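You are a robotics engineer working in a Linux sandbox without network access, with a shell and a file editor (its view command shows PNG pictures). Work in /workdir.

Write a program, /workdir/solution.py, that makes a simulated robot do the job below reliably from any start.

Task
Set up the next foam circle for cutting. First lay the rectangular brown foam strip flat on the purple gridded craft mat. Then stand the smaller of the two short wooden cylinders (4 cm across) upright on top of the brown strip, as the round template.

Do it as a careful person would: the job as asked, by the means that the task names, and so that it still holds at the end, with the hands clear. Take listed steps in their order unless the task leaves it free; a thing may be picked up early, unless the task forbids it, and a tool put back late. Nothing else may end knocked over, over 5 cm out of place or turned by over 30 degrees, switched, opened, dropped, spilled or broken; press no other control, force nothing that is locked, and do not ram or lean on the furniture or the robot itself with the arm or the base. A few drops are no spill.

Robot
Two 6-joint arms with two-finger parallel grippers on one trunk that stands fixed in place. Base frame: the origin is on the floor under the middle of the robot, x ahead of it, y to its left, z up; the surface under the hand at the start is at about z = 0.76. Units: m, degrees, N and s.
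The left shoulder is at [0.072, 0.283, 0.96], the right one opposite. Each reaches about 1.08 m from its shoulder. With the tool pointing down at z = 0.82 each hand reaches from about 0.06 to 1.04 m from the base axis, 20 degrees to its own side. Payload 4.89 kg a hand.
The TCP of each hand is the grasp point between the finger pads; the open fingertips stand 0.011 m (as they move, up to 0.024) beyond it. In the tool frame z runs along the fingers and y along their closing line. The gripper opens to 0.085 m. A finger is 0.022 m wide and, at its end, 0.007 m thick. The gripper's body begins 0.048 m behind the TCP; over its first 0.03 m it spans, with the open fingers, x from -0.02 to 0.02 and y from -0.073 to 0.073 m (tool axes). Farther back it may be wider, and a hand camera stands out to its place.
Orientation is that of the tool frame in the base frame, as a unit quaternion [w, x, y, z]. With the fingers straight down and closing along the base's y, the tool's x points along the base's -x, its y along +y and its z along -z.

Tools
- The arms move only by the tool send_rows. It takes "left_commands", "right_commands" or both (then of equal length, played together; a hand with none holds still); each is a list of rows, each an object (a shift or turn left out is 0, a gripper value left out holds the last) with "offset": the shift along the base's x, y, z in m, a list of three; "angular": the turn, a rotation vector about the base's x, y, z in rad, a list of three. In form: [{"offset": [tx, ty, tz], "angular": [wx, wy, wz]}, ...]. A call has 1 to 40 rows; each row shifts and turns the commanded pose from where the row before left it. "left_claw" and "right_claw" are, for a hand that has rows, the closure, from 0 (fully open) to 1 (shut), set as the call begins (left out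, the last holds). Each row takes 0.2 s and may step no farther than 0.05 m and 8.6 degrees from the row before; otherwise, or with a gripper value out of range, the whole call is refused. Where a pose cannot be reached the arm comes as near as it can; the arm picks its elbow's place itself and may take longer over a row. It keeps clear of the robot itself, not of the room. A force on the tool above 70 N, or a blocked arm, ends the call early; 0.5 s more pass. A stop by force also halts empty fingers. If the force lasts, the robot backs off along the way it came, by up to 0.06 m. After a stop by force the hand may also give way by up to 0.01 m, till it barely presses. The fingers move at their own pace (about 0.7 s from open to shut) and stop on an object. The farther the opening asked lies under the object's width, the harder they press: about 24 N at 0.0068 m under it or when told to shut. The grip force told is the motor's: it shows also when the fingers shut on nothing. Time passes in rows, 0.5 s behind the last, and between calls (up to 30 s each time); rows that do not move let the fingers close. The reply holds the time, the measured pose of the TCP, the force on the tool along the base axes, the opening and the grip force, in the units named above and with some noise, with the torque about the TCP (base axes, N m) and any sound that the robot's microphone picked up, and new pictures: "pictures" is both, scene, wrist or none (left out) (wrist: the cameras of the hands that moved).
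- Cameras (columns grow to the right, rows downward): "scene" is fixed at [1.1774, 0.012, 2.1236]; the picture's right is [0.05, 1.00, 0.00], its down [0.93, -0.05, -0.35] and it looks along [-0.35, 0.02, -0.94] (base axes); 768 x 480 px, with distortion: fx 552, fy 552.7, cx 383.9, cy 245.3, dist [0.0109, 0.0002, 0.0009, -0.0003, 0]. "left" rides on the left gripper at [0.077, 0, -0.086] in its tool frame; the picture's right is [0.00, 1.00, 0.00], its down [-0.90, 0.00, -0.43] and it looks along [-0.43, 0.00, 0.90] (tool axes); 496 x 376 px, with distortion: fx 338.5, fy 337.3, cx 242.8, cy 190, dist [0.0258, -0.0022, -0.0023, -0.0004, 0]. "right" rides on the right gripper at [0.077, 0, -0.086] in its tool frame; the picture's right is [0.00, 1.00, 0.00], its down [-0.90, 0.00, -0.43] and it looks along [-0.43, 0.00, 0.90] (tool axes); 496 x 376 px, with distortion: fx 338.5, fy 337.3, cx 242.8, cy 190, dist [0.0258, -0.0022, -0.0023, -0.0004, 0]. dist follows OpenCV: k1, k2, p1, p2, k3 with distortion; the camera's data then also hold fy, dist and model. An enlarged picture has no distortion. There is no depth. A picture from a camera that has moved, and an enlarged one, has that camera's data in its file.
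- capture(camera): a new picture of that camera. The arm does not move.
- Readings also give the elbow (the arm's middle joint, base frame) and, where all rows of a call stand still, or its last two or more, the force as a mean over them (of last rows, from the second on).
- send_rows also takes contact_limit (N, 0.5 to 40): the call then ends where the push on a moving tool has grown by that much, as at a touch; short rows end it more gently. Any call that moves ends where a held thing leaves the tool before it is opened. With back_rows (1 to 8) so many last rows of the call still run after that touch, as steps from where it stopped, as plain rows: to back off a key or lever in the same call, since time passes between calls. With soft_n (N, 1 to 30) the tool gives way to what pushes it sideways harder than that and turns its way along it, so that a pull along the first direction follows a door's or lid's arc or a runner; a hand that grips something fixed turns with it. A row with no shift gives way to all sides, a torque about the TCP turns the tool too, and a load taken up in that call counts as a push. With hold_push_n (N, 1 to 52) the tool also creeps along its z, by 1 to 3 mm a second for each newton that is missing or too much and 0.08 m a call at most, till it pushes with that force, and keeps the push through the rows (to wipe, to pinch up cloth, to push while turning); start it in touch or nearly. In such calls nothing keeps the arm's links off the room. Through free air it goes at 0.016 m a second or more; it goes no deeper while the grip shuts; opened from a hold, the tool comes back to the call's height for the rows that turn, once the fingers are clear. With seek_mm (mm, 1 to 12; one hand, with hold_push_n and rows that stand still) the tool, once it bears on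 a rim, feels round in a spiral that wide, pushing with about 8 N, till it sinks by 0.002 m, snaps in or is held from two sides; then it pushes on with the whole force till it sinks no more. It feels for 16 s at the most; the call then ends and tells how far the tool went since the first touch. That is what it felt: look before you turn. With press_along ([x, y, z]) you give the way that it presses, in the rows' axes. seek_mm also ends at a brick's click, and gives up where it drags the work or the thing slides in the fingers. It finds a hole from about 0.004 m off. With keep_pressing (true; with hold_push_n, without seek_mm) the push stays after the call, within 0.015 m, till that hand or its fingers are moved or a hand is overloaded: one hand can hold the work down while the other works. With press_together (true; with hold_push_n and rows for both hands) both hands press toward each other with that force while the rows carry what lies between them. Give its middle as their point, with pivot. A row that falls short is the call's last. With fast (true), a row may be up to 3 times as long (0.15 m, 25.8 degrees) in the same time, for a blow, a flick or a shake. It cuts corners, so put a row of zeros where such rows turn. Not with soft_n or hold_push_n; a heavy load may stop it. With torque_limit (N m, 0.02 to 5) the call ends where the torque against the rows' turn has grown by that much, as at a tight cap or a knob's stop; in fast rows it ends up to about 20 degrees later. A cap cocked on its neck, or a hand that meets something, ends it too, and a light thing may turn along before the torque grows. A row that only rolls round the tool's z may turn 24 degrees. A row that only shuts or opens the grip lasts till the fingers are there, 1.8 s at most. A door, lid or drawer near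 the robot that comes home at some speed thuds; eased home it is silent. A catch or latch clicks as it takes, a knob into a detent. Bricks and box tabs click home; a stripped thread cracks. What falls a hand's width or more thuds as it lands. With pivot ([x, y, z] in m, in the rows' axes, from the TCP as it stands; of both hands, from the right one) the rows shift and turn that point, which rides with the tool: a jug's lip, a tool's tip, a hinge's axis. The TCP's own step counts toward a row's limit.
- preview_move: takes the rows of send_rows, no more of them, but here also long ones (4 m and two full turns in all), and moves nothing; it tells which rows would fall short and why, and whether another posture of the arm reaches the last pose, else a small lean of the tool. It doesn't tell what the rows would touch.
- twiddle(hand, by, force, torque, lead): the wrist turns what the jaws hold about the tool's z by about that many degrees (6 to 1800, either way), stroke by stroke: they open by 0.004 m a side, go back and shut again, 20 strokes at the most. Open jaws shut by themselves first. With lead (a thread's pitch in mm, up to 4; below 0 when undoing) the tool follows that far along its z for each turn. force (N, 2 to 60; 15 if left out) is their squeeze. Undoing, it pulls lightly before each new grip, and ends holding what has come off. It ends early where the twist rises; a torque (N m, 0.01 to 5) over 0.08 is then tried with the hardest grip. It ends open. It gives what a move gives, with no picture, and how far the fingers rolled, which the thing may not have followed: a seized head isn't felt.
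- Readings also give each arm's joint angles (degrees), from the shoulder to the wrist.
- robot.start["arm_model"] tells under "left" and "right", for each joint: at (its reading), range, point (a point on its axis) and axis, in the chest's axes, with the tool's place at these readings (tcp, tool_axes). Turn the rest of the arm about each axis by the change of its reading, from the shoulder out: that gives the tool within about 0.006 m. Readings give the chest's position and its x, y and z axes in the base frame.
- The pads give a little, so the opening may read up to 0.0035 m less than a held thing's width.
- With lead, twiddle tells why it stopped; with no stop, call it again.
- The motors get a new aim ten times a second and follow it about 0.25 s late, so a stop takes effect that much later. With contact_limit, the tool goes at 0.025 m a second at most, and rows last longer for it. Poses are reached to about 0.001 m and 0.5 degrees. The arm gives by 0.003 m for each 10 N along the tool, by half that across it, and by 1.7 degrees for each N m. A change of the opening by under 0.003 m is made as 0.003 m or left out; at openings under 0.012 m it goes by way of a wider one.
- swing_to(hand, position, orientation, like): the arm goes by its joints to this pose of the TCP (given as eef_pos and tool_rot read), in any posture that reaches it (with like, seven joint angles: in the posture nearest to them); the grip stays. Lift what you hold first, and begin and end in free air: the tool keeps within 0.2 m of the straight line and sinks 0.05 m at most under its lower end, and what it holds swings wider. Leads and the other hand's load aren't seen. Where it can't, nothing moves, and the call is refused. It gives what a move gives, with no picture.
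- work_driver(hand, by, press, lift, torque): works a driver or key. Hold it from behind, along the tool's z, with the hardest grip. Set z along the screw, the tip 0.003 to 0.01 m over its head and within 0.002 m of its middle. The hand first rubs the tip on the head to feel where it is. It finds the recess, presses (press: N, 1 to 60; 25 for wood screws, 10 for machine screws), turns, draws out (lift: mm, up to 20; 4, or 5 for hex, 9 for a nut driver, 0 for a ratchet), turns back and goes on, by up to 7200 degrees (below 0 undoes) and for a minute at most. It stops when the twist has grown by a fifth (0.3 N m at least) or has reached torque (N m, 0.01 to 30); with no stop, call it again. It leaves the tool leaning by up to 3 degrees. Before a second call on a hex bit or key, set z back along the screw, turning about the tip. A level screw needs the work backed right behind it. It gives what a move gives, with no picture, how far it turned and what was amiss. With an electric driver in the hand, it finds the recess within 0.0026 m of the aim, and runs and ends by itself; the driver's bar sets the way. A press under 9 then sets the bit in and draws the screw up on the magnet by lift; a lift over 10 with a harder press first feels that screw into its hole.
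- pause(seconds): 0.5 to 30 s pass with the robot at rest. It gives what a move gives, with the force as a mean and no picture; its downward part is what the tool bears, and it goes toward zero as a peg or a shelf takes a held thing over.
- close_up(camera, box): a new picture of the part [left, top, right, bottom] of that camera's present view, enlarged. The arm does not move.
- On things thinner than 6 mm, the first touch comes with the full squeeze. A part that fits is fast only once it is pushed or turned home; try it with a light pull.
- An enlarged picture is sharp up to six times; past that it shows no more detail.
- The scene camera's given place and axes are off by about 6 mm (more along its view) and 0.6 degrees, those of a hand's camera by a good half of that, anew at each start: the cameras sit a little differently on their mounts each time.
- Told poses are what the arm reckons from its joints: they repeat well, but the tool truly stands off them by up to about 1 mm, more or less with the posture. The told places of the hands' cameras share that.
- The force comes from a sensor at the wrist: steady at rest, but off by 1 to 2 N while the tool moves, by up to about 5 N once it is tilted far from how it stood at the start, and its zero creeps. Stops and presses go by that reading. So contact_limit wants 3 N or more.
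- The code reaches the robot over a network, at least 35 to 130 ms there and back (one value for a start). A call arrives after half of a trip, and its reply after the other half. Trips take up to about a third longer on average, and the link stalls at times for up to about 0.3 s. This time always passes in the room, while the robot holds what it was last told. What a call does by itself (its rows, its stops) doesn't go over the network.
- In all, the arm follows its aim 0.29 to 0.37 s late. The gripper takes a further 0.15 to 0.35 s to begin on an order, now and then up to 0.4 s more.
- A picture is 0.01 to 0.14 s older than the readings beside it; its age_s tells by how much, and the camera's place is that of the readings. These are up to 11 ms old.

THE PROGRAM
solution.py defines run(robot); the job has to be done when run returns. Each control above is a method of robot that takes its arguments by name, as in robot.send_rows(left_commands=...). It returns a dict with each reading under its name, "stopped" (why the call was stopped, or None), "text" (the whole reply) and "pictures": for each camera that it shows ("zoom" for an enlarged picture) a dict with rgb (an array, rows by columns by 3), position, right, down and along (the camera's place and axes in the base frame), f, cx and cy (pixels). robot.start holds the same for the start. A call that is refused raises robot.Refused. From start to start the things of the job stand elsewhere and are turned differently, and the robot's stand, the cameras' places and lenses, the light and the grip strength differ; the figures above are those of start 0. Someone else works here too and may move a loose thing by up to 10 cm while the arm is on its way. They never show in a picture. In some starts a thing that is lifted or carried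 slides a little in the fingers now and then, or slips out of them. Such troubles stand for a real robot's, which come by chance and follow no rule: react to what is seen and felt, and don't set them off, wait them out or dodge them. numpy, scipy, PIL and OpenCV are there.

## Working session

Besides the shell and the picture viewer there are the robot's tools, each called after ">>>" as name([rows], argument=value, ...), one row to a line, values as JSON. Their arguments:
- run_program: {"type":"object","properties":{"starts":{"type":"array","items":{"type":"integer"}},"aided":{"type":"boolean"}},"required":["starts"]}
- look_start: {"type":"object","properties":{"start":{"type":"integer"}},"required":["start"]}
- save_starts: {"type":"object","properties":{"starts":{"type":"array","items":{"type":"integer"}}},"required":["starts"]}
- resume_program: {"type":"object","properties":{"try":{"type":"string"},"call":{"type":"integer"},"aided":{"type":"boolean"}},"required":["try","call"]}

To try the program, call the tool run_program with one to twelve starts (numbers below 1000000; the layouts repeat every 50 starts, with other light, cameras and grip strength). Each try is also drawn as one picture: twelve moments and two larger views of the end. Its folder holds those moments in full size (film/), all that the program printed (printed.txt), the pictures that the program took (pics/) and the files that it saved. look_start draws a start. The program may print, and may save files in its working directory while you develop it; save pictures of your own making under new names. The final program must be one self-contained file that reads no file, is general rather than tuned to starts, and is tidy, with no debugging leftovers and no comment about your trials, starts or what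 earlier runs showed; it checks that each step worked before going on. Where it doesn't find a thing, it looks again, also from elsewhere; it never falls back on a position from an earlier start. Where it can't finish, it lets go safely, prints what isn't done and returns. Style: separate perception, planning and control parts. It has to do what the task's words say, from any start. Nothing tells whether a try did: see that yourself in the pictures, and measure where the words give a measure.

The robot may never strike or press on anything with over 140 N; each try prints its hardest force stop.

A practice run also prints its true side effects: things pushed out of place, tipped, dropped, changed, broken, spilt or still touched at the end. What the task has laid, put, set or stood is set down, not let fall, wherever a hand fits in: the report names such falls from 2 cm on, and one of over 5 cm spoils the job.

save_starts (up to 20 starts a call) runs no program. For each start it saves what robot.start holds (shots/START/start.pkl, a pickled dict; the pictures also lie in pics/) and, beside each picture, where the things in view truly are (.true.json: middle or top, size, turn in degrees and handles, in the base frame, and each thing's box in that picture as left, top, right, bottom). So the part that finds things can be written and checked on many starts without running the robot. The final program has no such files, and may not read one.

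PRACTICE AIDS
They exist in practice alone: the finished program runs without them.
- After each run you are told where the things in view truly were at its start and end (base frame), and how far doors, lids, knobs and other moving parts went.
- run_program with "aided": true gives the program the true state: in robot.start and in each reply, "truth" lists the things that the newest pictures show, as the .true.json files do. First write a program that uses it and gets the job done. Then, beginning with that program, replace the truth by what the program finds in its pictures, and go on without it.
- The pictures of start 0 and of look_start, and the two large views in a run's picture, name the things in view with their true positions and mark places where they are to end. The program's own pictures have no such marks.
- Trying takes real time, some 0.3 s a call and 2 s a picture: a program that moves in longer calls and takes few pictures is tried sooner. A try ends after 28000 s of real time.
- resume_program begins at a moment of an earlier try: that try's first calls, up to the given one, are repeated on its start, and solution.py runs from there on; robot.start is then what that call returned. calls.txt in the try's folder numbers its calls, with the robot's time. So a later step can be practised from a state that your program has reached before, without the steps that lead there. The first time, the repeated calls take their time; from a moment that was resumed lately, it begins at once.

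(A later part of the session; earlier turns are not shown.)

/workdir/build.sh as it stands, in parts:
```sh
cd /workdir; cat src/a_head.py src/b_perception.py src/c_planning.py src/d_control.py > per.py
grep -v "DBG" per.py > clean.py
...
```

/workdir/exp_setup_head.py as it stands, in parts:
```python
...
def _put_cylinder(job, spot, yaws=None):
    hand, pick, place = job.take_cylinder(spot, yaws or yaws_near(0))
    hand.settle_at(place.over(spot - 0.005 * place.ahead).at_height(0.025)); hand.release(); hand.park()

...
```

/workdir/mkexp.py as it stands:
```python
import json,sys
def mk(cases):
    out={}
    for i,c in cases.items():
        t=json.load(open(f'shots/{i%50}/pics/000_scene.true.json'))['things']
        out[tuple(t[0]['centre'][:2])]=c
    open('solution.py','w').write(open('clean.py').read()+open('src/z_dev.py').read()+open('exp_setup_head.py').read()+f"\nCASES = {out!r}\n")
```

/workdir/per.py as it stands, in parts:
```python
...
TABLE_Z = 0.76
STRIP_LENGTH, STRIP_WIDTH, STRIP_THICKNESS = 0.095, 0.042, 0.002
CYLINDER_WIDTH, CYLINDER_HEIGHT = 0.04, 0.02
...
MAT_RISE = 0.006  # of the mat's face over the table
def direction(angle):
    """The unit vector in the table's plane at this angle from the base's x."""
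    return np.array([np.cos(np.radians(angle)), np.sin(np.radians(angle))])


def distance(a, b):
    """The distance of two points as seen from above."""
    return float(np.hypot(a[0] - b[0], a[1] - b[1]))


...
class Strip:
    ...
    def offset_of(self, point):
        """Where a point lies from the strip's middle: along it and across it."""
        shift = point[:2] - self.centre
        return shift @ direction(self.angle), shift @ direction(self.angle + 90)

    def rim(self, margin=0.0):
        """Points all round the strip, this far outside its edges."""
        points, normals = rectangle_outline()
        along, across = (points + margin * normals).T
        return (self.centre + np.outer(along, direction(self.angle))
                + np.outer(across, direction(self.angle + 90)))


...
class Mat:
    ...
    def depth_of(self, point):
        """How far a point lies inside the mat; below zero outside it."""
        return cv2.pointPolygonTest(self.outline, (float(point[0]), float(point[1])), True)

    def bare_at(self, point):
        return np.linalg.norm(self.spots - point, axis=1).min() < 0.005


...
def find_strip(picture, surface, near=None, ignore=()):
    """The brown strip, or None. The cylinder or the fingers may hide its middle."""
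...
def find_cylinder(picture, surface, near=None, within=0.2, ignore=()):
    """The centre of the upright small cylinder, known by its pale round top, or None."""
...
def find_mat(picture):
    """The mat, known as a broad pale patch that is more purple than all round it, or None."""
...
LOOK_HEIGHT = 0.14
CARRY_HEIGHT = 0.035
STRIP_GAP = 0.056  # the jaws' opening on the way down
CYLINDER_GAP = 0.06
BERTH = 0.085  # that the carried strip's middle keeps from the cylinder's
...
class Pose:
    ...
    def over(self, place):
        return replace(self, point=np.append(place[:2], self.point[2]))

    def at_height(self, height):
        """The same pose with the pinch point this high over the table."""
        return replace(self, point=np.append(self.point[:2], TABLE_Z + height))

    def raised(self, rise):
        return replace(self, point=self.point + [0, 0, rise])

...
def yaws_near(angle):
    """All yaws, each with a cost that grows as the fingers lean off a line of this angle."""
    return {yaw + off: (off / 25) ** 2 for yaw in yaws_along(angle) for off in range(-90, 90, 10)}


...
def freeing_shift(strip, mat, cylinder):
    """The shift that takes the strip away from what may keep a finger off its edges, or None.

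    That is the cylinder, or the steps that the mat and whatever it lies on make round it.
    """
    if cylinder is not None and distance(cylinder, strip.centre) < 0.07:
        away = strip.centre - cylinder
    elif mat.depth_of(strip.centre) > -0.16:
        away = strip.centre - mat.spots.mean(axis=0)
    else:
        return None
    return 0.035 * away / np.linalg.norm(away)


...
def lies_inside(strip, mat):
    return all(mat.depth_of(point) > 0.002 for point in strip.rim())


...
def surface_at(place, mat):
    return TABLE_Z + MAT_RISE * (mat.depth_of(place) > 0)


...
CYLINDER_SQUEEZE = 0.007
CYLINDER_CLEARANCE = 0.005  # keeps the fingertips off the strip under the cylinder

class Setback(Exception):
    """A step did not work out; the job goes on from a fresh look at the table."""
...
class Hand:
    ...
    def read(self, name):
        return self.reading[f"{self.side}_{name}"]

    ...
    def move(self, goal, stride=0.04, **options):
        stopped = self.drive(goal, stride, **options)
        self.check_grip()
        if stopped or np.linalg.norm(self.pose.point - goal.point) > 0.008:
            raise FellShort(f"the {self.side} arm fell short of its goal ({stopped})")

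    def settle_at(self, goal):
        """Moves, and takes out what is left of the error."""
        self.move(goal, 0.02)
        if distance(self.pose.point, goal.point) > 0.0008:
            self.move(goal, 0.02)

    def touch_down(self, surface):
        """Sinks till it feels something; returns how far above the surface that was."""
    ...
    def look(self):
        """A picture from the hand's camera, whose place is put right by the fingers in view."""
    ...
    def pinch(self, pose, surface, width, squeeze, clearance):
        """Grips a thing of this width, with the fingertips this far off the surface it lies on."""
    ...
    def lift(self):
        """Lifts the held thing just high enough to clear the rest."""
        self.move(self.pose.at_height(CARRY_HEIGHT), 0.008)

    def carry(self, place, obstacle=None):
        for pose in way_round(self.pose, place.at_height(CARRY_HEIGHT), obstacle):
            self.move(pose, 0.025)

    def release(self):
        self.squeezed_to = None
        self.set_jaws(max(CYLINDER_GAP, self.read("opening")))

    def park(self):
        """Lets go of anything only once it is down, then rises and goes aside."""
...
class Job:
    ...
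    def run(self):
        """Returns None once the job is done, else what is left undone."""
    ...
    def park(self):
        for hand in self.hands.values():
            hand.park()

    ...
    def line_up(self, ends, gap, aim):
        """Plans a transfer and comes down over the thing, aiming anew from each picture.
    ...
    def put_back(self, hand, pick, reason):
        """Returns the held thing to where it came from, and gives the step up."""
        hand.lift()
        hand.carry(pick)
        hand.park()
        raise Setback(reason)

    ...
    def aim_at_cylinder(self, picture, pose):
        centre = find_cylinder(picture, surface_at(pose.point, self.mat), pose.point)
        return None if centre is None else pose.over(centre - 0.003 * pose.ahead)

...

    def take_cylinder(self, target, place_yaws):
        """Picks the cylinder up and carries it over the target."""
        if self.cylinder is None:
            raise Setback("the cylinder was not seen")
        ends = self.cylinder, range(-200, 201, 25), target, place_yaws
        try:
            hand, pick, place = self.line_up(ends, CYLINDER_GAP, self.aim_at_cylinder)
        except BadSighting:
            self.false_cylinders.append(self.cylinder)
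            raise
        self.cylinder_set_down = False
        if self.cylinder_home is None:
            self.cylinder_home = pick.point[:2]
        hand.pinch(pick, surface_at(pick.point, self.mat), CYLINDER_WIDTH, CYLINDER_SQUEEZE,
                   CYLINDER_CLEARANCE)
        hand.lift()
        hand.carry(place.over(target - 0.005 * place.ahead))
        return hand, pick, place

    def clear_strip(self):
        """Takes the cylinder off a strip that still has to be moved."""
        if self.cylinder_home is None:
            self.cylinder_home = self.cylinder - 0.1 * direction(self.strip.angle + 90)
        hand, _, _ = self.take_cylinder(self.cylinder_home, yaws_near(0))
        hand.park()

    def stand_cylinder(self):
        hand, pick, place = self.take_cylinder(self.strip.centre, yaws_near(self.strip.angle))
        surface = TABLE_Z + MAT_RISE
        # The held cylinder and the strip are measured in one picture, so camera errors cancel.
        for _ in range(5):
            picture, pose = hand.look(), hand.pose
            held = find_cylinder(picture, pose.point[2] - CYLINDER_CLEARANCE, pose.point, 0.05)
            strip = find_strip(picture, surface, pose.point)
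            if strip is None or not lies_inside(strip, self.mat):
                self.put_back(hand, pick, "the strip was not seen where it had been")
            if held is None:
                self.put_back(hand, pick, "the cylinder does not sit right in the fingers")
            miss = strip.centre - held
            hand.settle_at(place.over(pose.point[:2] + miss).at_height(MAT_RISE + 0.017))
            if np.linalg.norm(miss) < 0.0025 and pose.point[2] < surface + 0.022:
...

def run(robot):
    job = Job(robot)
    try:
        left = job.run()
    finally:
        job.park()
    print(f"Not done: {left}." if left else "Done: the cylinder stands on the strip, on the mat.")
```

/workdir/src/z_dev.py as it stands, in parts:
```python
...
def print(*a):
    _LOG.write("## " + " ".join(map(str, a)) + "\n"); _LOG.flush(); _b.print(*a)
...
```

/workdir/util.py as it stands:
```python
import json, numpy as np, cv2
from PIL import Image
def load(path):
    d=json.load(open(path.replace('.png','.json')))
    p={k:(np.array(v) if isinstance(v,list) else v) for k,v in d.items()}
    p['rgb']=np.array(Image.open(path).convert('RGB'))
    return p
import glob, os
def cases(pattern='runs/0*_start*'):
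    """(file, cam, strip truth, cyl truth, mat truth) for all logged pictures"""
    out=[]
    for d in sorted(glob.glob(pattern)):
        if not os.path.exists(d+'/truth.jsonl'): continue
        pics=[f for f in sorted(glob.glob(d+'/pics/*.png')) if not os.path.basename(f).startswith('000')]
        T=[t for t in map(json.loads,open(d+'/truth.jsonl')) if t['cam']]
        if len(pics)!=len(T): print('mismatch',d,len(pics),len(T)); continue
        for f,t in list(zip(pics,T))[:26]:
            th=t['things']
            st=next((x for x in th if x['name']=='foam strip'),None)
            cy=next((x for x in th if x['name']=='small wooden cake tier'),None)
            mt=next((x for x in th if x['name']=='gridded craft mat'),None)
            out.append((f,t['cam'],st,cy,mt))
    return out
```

>>> run_program(starts=[17,19,27,5], aided=true)

```text
start 17: the program ran to its end; ended at 202 s after 121 calls; force stops 0; side effects: none; picture: runs/015_start17/film.png
truly, at the start (base frame, m): foam strip middle [0.583, -0.198, 0.761], turned 53.0 degrees; gridded craft mat middle [0.983, -0.041, 0.765], turned -89.0 degrees; small wooden cake tier middle [0.627, 0.086, 0.77], turned 126.0 degrees; foam strip middle [0.729, -0.385, 0.761], turned -91.0 degrees; foam strip middle [0.725, -0.44, 0.761], turned -87.0 degrees; green foam scrap middle [0.76, 0.197, 0.765], turned -90.0 degrees; pink foam scrap middle [0.783, 0.18, 0.765], turned -90.0 degrees; foam cookie middle [0.815, -0.445, 0.761], turned -90.0 degrees; punch lever middle [0.767, -0.615, 0.847], turned to -0.0 degrees (shut 0.0, open 20.0); foam disc middle [0.837, -0.37, 0.765], turned -90.0 degrees; doll plate middle [0.837, -0.37, 0.765], turned -90.0 degrees; punch ram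 middle [0.74, -0.615, 0.816], slid to 0.0 (shut 0.0, open 0.022); scroll wheel middle [0.873, 0.22, 0.777], turned to 0.0 degrees (shut 0.0, open 360.0); right mouse button middle [0.876, 0.233, 0.776], turned to -0.0 degrees (shut 0.0, open 1.0); pencil middle [0.863, 0.346, 0.763], turned -1.0 degrees; left mouse button middle [0.879, 0.208, 0.776], turned to -0.0 degrees (shut 0.0, open 1.0)
truly, at the end (base frame, m): foam strip middle [0.921, 0.007, 0.767], turned 80.0 degrees; gridded craft mat middle [0.984, -0.041, 0.765], turned -89.0 degrees; small wooden cake tier middle [0.922, 0.007, 0.778], turned 122.0 degrees; punch ram middle [0.74, -0.615, 0.816], slid to 0.0 (shut 0.0, open 0.022); punch lever middle [0.767, -0.615, 0.847], turned to -0.0 degrees (shut 0.0, open 20.0); punch catch drawer middle [0.721, -0.615, 0.769], slid to 0.0 (shut 0.0, open 0.062); circle punch middle [0.755, -0.615, 0.8], turned -90.0 degrees; foam strip middle [0.725, -0.44, 0.761], turned -87.0 degrees; glue dish middle [0.72, -0.745, 0.771], turned -90.0 degrees; foam strip middle [0.729, -0.385, 0.761], turned -91.0 degrees
truly, parts that move: punch lever turns from 0 (shut) to 20 (open) degrees: -0 at the start, -0 to -0 on the way, -0 at the end; punch ram slides from 0 (shut) to 22 (open) mm: 0 at the start, 0 to 0 on the way, 0 at the end; scroll wheel turns from 0 (shut) to 360 (open) degrees: 0 at the start, 0 to 0 on the way, -0 at the end; right mouse button turns from 0 (shut) to 1 (open) degrees: -0 at the start, -0 to -0 on the way, -0 at the end; left mouse button turns from 0 (shut) to 1 (open) degrees: -0 at the start, -0 to -0 on the way, -0 at the end; punch catch drawer slides from 0 (shut) to 62 (open) mm: 0 at the start, 0 to 0 on the way, 0 at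 the end
set up [('strip', -0.2565, -0.05, 100)]
Setback: the fingers did not close on the thing.
Setback: the fingers did not close on the thing.
The cylinder stands -1.0 mm along and -0.2 mm across from the strip's middle.
left: None

start 19: the program ran to its end; ended at 152 s after 90 calls; force stops 0; side effects: none; picture: runs/015_start19/film.png
truly, at the start (base frame, m): foam strip middle [0.441, -0.267, 0.761], turned -27.0 degrees; gridded craft mat middle [0.983, 0.009, 0.765], turned -89.0 degrees; small wooden cake tier middle [0.529, 0.038, 0.77], turned -75.0 degrees; foam strip middle [0.729, -0.335, 0.761], turned -91.0 degrees; foam strip middle [0.725, -0.39, 0.761], turned -87.0 degrees; green foam scrap middle [0.76, 0.247, 0.765], turned -90.0 degrees; pink foam scrap middle [0.783, 0.23, 0.765], turned -90.0 degrees; punch lever middle [0.767, -0.565, 0.847], turned to -0.0 degrees (shut 0.0, open 20.0); punch ram middle [0.74, -0.565, 0.816], slid to 0.0 (shut 0.0, open 0.022); foam cookie middle [0.815, -0.395, 0.761], turned -90.0 degrees; foam disc middle [0.837, -0.32, 0.765], turned -90.0 degrees; doll plate middle [0.837, -0.32, 0.765], turned -90.0 degrees; punch catch drawer middle [0.721, -0.565, 0.769], slid to 0.0 (shut 0.0, open 0.062); circle punch middle [0.755, -0.565, 0.8], turned -90.0 degrees; foam cookie middle [0.84, -0.43, 0.761], turned -90.0 degrees; large wooden cake tier middle [0.835, -0.485, 0.77], turned -90.0 degrees
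truly, at the end (base frame, m): foam strip middle [0.918, 0.056, 0.767], turned 80.0 degrees; gridded craft mat middle [0.984, 0.009, 0.765], turned -89.0 degrees; small wooden cake tier middle [0.917, 0.056, 0.778], turned -81.0 degrees; punch ram middle [0.74, -0.565, 0.816], slid to 0.0 (shut 0.0, open 0.022); punch lever middle [0.767, -0.565, 0.847], turned to -0.0 degrees (shut 0.0, open 20.0); punch catch drawer middle [0.721, -0.565, 0.769], slid to 0.0 (shut 0.0, open 0.062); glue dish middle [0.72, -0.695, 0.771], turned -90.0 degrees; circle punch middle [0.755, -0.565, 0.8], turned -90.0 degrees; index card middle [0.715, 0.71, 0.761], turned -86.0 degrees; foam strip middle [0.725, -0.39, 0.761], turned -87.0 degrees
truly, parts that move: punch lever turns from 0 (shut) to 20 (open) degrees: -0 at the start, -0 to -0 on the way, -0 at the end; punch ram slides from 0 (shut) to 22 (open) mm: 0 at the start, 0 to 0 on the way, 0 at the end; punch catch drawer slides from 0 (shut) to 62 (open) mm: 0 at the start, 0 to 0 on the way, 0 at the end; left mouse button turns from 0 (shut) to 1 (open) degrees: -0 at the start, -0 to -0 on the way, -0 at the end; scroll wheel turns from 0 (shut) to 360 (open) degrees: -0 at the start, -0 to -0 on the way, -0 at the end; right mouse button turns from 0 (shut) to 1 (open) degrees: -0 at the start, -0 to -0 on the way, -0 at the end
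set up [('strip', -0.269, -0.1, 90)]
Setback: the fingers did not close on the thing.
The cylinder stands -0.0 mm along and 0.1 mm across from the strip's middle.
left: None

start 27: the program ran to its end; ended at 190 s after 117 calls; force stops 0; side effects: none; picture: runs/015_start27/film.png
truly, at the start (base frame, m): foam strip middle [0.379, -0.323, 0.761], turned -47.0 degrees; gridded craft mat middle [0.933, -0.092, 0.765], turned -89.0 degrees; small wooden cake tier middle [0.434, 0.193, 0.77], turned 122.0 degrees; foam strip middle [0.679, -0.435, 0.761], turned -91.0 degrees; foam disc middle [0.787, -0.42, 0.765], turned -90.0 degrees; green foam scrap middle [0.71, 0.147, 0.765], turned -90.0 degrees; doll plate middle [0.787, -0.42, 0.765], turned -90.0 degrees; foam strip middle [0.675, -0.49, 0.761], turned -87.0 degrees; pink foam scrap middle [0.733, 0.13, 0.765], turned -90.0 degrees; foam cookie middle [0.765, -0.495, 0.761], turned -90.0 degrees; scroll wheel middle [0.823, 0.17, 0.777], turned to 0.0 degrees (shut 0.0, open 360.0); right mouse button middle [0.826, 0.182, 0.776], turned to -0.0 degrees (shut 0.0, open 1.0); pencil middle [0.814, 0.296, 0.763], turned -1.0 degrees; left mouse button middle [0.829, 0.158, 0.776], turned to -0.0 degrees (shut 0.0, open 1.0); foam disc middle [0.875, -0.42, 0.765], turned -90.0 degrees; foam cookie middle [0.79, -0.53, 0.761], turned -90.0 degrees
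truly, at the end (base frame, m): foam strip middle [0.86, -0.032, 0.767], turned 80.0 degrees; gridded craft mat middle [0.934, -0.092, 0.765], turned -89.0 degrees; small wooden cake tier middle [0.86, -0.032, 0.778], turned 43.0 degrees; punch lever middle [0.717, -0.665, 0.847], turned to -0.0 degrees (shut 0.0, open 20.0); punch ram middle [0.69, -0.665, 0.816], slid to 0.0 (shut 0.0, open 0.022); index card middle [0.665, 0.61, 0.761], turned -86.0 degrees; punch catch drawer middle [0.671, -0.665, 0.769], slid to 0.0 (shut 0.0, open 0.062); foam strip middle [0.675, -0.49, 0.761], turned -87.0 degrees; circle punch middle [0.705, -0.665, 0.8], turned -90.0 degrees; foam strip middle [0.679, -0.435, 0.761], turned -91.0 degrees; glue dish middle [0.67, -0.795, 0.771], turned -90.0 degrees; large wooden cake tier middle [0.785, -0.585, 0.77], turned -90.0 degrees; foam cookie middle [0.765, -0.495, 0.761], turned -90.0 degrees; foam cookie middle [0.79, -0.53, 0.761], turned -90.0 degrees; foam disc middle [0.787, -0.42, 0.765], turned -90.0 degrees
truly, parts that move: scroll wheel turns from 0 (shut) to 360 (open) degrees: 0 at the start, 0 to 0 on the way, -0 at the end; right mouse button turns from 0 (shut) to 1 (open) degrees: -0 at the start, -0 to -0 on the way, -0 at the end; left mouse button turns from 0 (shut) to 1 (open) degrees: -0 at the start, -0 to -0 on the way, -0 at the end; middle right desk drawer slides from 0 (shut) to 320 (open) mm: 0 at the start, 0 to 0 on the way, 0 at the end; punch lever turns from 0 (shut) to 20 (open) degrees: -0 at the start, -0 to -0 on the way, -0 at the end; punch ram slides from 0 (shut) to 22 (open) mm: 0 at the start, 0 to 0 on the way, 0 at the end; punch catch drawer slides from 0 (shut) to 62 (open) mm: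 0 at the start, 0 to 0 on the way, 0 at the end
set up [('strip', -0.2565, -0.1, 80)]
Setback: the fingers did not close on the thing.
Setback: the fingers did not close on the thing.
The cylinder stands -0.2 mm along and -0.3 mm across from the strip's middle.
left: None

start 5: the program ran to its end; ended at 155 s after 90 calls; force stops 0; side effects: none; picture: runs/015_start5/film.png
truly, at the start (base frame, m): foam strip middle [0.605, -0.131, 0.761], turned -53.0 degrees; gridded craft mat middle [1.033, -0.042, 0.765], turned -89.0 degrees; small wooden cake tier middle [0.685, 0.316, 0.77], turned 81.0 degrees; foam strip middle [0.779, -0.385, 0.761], turned -91.0 degrees; foam strip middle [0.775, -0.44, 0.761], turned -87.0 degrees; green foam scrap middle [0.81, 0.197, 0.765], turned -90.0 degrees; pink foam scrap middle [0.833, 0.18, 0.765], turned -90.0 degrees; pencil middle [0.914, 0.346, 0.763], turned -1.0 degrees; foam disc middle [0.887, -0.37, 0.765], turned -90.0 degrees; doll plate middle [0.887, -0.37, 0.765], turned -90.0 degrees; foam cookie middle [0.865, -0.445, 0.761], turned -90.0 degrees; right mouse button middle [0.926, 0.232, 0.776], turned to -0.0 degrees (shut 0.0, open 1.0); scroll wheel middle [0.923, 0.22, 0.777], turned to 0.0 degrees (shut 0.0, open 360.0); left mouse button middle [0.929, 0.208, 0.776], turned to -0.0 degrees (shut 0.0, open 1.0); index card middle [0.765, 0.66, 0.761], turned -86.0 degrees; foam cookie middle [0.89, -0.48, 0.761], turned -90.0 degrees
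truly, at the end (base frame, m): foam strip middle [0.967, -0.001, 0.767], turned -60.0 degrees; gridded craft mat middle [1.034, -0.042, 0.765], turned -89.0 degrees; small wooden cake tier middle [0.967, -0.001, 0.778], turned 60.0 degrees; punch ram middle [0.79, -0.615, 0.816], slid to 0.0 (shut 0.0, open 0.022); punch lever middle [0.817, -0.615, 0.847], turned to -0.0 degrees (shut 0.0, open 20.0); punch catch drawer middle [0.771, -0.615, 0.769], slid to 0.0 (shut 0.0, open 0.062); index card middle [0.765, 0.66, 0.761], turned -86.0 degrees; circle punch middle [0.805, -0.615, 0.8], turned -90.0 degrees; foam strip middle [0.775, -0.44, 0.761], turned -87.0 degrees; glue dish middle [0.77, -0.745, 0.771], turned -90.0 degrees
truly, parts that move: right mouse button turns from 0 (shut) to 1 (open) degrees: -0 at the start, -0 to -0 on the way, -0 at the end; scroll wheel turns from 0 (shut) to 360 (open) degrees: 0 at the start, 0 to 0 on the way, -0 at the end; left mouse button turns from 0 (shut) to 1 (open) degrees: -0 at the start, -0 to -0 on the way, -0 at the end; punch ram slides from 0 (shut) to 22 (open) mm: 0 at the start, 0 to 0 on the way, 0 at the end; punch lever turns from 0 (shut) to 20 (open) degrees: -0 at the start, -0 to -0 on the way, -0 at the end; punch catch drawer slides from 0 (shut) to 62 (open) mm: 0 at the start, 0 to 0 on the way, 0 at the end
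set up [('strip', -0.165, -0.05, 90)]
Setback: the fingers did not close on the thing.
The cylinder stands 0.0 mm along and -0.0 mm across from the strip's middle.
left: None
```

```bash
cd /workdir && for s in 17 27 19 5; do echo == $s; grep "capt scene" runs/015_start$s/log.txt | cut -c1-72 | sed -n 2,6p;  grep -B2 " n=14 " runs/015_start$s/log.txt | grep -B2 "op=0.0[12]" | cut -c1-110 | head -3; done
```

```text
== 17
20 capt scene t=None [('foam ', [0.726, -0.089, 0.764], 10.0, 7), ('smal
34 capt scene t=None [('foam ', [0.725, -0.091, 0.764], 12.0, 6), ('smal
46 capt scene t=None [('foam ', [0.718, -0.091, 0.763], 11.0, 5), ('smal
60 capt scene t=None [('foam ', [0.717, -0.092, 0.763], 12.0, 5), ('smal
72 capt scene t=None [('foam ', [0.696, -0.094, 0.761], 9.0, 0), ('small
22 send right t=37.8 n=14 [0.7219, -0.0863, 0.9245] F[-0.5, -1.5, 2.7] op=0.0558 g=0.1 J[26, 45, 0, 61, 97, 12
--
41 send right t=65.0 n=1 [0.7244, -0.0853, 0.8195] F[0.4, -1.0, 2.5] op=0.0199 g=0.1 J[26, 51, 0, 67, 110, 121
== 27
20 capt scene t=None [('foam ', [0.676, -0.195, 0.764], -10.0, 7), ('sma
34 capt scene t=None [('foam ', [0.675, -0.195, 0.764], -9.0, 6), ('smal
46 capt scene t=None [('foam ', [0.668, -0.198, 0.763], -8.0, 5), ('smal
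60 capt scene t=None [('foam ', [0.667, -0.197, 0.763], -7.0, 5), ('smal
72 capt scene t=None [('foam ', [0.647, -0.206, 0.761], -1.0, 0), ('smal
41 send right t=62.9 n=1 [0.6764, -0.1892, 0.8196] F[-1.4, -0.6, -1.5] op=0.02 g=0.1 J[19, 44, 0, 79, 107, 118
42 send right t=66.2 n=19 [0.6762, -0.1892, 0.7919] F[-2.0, -1.3, -0.4] op=0.02 g=0.1 J[19, 46, 0, 80, 110, 11
43 send right t=69.8 n=14 [0.6461, -0.2007, 0.7891] F[3.0, 0.9, 4.1] op=0.0208 g=1.8 J[19, 42, 0, 88, 114, 118
== 19
20 capt scene t=None [('foam ', [0.715, -0.088, 0.761], -1.0, 0), ('smal
34 capt scene t=None [('foam ', [0.715, -0.088, 0.761], -1.0, 0), ('smal
46 capt scene t=None [('foam ', [0.696, -0.098, 0.761], -2.0, 0), ('smal
65 capt scene t=None [('foam ', [0.918, 0.056, 0.767], 80.0, 0), ('small
66 capt scene t=None [('foam ', [0.918, 0.056, 0.767], 80.0, 0), ('small
36 send right t=62.0 n=14 [0.7108, -0.0873, 0.9241] F[1.3, 0.2, -0.6] op=0.0555 g=0.1 J[26, 47, 0, 56, 88, 118
--
41 send right t=66.2 n=1 [0.7161, -0.0905, 0.8201] F[1.3, 0.8, 0.1] op=0.0196 g=0.1 J[25, 53, 0, 63, 100, 119,
== 5
20 capt scene t=None [('foam ', [0.868, -0.093, 0.765], -1.0, 0), ('smal
34 capt scene t=None [('foam ', [0.867, -0.093, 0.765], 0.0, 0), ('small
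46 capt scene t=None [('foam ', [0.846, -0.101, 0.765], 0.0, 0), ('small
65 capt scene t=None [('foam ', [0.967, -0.001, 0.767], -60.0, 0), ('sma
66 capt scene t=None [('foam ', [0.967, -0.001, 0.767], -60.0, 0), ('sma
41 send right t=69.5 n=1 [0.8666, -0.0946, 0.8192] F[0.8, -0.2, 0.6] op=0.0196 g=0.1 J[4, 58, 0, 56, 118, 58, 
42 send right t=72.8 n=19 [0.8663, -0.0947, 0.7917] F[0.9, 0.6, 1.2] op=0.0196 g=0.0 J[4, 60, 0, 57, 120, 58, 
43 send right t=76.3 n=14 [0.835, -0.1046, 0.7914] F[4.3, 2.5, 7.6] op=0.0209 g=2.1 J[4, 56, 0, 67, 126, 58, 9
```

```bash
cd /workdir && python - <<'E'
p='src/c_planning.py'; s=open(p).read()
s=s.replace("return 0.035 * away / np.linalg.norm(away)","return 0.045 * away / np.linalg.norm(away)")
open(p,'w').write(s)
p='src/d_control.py'; s=open(p).read()
old=s[s.index("    def take_cylinder"):s.index("def run(robot):")]
new='''    def take_cylinder(self, target, place_yaws):
        """Picks the cylinder up with a hand that can take it to the target."""
        if self.cylinder is None:
            raise Setback("the cylinder was not seen")
        ends = self.cylinder, range(-200, 201, 25), target, place_yaws
        try:
            hand, pick, place = self.line_up(ends, CYLINDER_GAP, self.aim_at_cylinder)
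        except BadSighting:
            self.false_cylinders.append(self.cylinder)
            raise
        self.cylinder_set_down = False
        if self.cylinder_home is None:
            self.cylinder_home = pick.point[:2]
        hand.pinch(pick, surface_at(pick.point, self.mat), CYLINDER_WIDTH, CYLINDER_SQUEEZE,
                   CYLINDER_CLEARANCE)
        hand.lift()
        return hand, pick, place

    def clear_strip(self):
        """Takes the cylinder off a strip that still has to be moved."""
        if self.cylinder_home is None:
            self.cylinder_home = self.cylinder - 0.1 * direction(self.strip.angle + 90)
        hand, _, place = self.take_cylinder(self.cylinder_home, yaws_near(0))
        hand.carry(place)
        hand.park()

    def stand_cylinder(self):
        surface, strip = TABLE_Z + MAT_RISE, self.strip
        hand, pick, place = self.take_cylinder(strip.centre, yaws_near(strip.angle))
        hand.carry(place.over(strip.centre - 0.05 * place.ahead))
        # The held cylinder and the strip are measured in one picture, so camera errors cancel.
        for height in (CARRY_HEIGHT, HOVER_HEIGHT, HOVER_HEIGHT):
            picture, pose = hand.look(), hand.pose
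            strip = find_strip(picture, surface, pose.point) or strip
            if not lies_inside(strip, self.mat):
                self.put_back(hand, pick, "the strip has left the mat")
            held = find_cylinder(picture, pose.point[2] - CYLINDER_CLEARANCE, pose.point, 0.05)
            if held is None:
                held = pose.point[:2] + CYLINDER_LEAD * pose.ahead
            hand.settle_at(place.over(pose.point[:2] + strip.centre - held).at_height(height))
        if strip is self.strip:
            self.put_back(hand, pick, "the strip was not seen where it had been")
        hand.touch_down(surface + STRIP_THICKNESS)
        hand.release()
        self.cylinder_set_down = True
        self.cylinder_settings += 1
        hand.move(hand.pose.raised(0.06), 0.015)
        self.check_centring(hand.look(), strip.centre)

    def check_centring(self, picture, near):
        """Has the cylinder set anew if it overhangs the strip, more leniently each time."""
        surface = TABLE_Z + MAT_RISE
        strip = find_strip(picture, surface, near)
        cylinder = find_cylinder(picture, surface + STRIP_THICKNESS, near, 0.08)
        if strip and cylinder is not None:
            overhang = abs(strip.offset_of(cylinder)[1]) - (STRIP_WIDTH - CYLINDER_WIDTH) / 2
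            if overhang > 0.001 * self.cylinder_settings - 0.0005:
                self.cylinder_set_down = False
                raise Setback(f"the cylinder overhangs the strip by {overhang * 1000:.1f} mm")


'''
s=s.replace(old,new)
s=s.replace("pose.over(centre - 0.003 * pose.ahead)","pose.over(centre - CYLINDER_LEAD * pose.ahead)")
s=s.replace("CYLINDER_CLEARANCE = 0.005","CYLINDER_LEAD = 0.003  # of its axis ahead of the pinch point\nCYLINDER_CLEARANCE = 0.005")
open(p,'w').write(s)
p='src/c_planning.py'; s=open(p).read()
s=s.replace("CARRY_HEIGHT = 0.035\n","CARRY_HEIGHT = 0.035\nHOVER_HEIGHT = 0.023\n")
open(p,'w').write(s)
s=open('exp_setup_head.py').read()
s=s.replace('''    hand.settle_at(place.over(spot - 0.005''','''    hand.carry(place)
    hand.settle_at(place.over(spot - 0.003''')
open('exp_setup_head.py','w').write(s)
E
sh build.sh dev
cat > test_lies.py <<'E'
from util import *
from per import *
from multiprocessing import Pool
def work(c):
    f,cam,st,cy,mt=c
    p=load(f)
    if cam!='scene' or 'zoom' in f or st is None or abs(st['centre'][2]-0.767)>0.0005 or st['tilt']>0: return
    mat=find_mat(p); s=find_strip(p,0.763); cyl=find_cylinder(p,0.763)
    if mat is None or s is None: return (f,'none',mat is None,s is None)
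    cl=[pt for pt in s.rim(0.008) if mat.depth_of(pt)>0.025 and not mat.bare_at(pt) and (cyl is None or distance(pt,cyl)>0.05)]
    off=None if cyl is None or cy is None or distance(cy['centre'],st['centre'])>0.01 else s.offset_of(cyl)
    return (f,len(cl),min(mat.depth_of(pt) for pt in s.rim()),off)
if __name__=='__main__':
    with Pool(2) as P: R=[r for r in P.map(work,cases()) if r]
    print(len(R))
    for r in R:
        if r[1]!=0 or r[2]<0.015: print(r)
    O=np.array([r[3] for r in R if r[1]!='none' and r[3] is not None]); print(len(O),np.abs(O).max(0))
E
python test_lies.py | head -20
```

```text
127
('runs/012_start10/pics/043_scene.png', 0, -0.018873744950123037, None)
48 [0.00146018 0.00174926]
```

```bash
cd /workdir && python - <<'E'
from mkexp import mk
mk({17:[("lay",),("cyl_by_strip",0.01,0.02)],
    19:[("lay",),("cyl_by_strip",0.0,0.043)],
    27:[("cyl",-0.25,0.0)],
    5:[("cyl_by_strip",0.01,0.0)],
    14:[("cyl_by_strip",0.0,0.044)],
    2:[("cyl",-0.06,0.05)],
    7:[("lay",),("strip",-0.03,0.085,60)],
    8:[("lay",),("cyl_by_strip",0.046,0.005)]})
E
```

```text
(no output)
```

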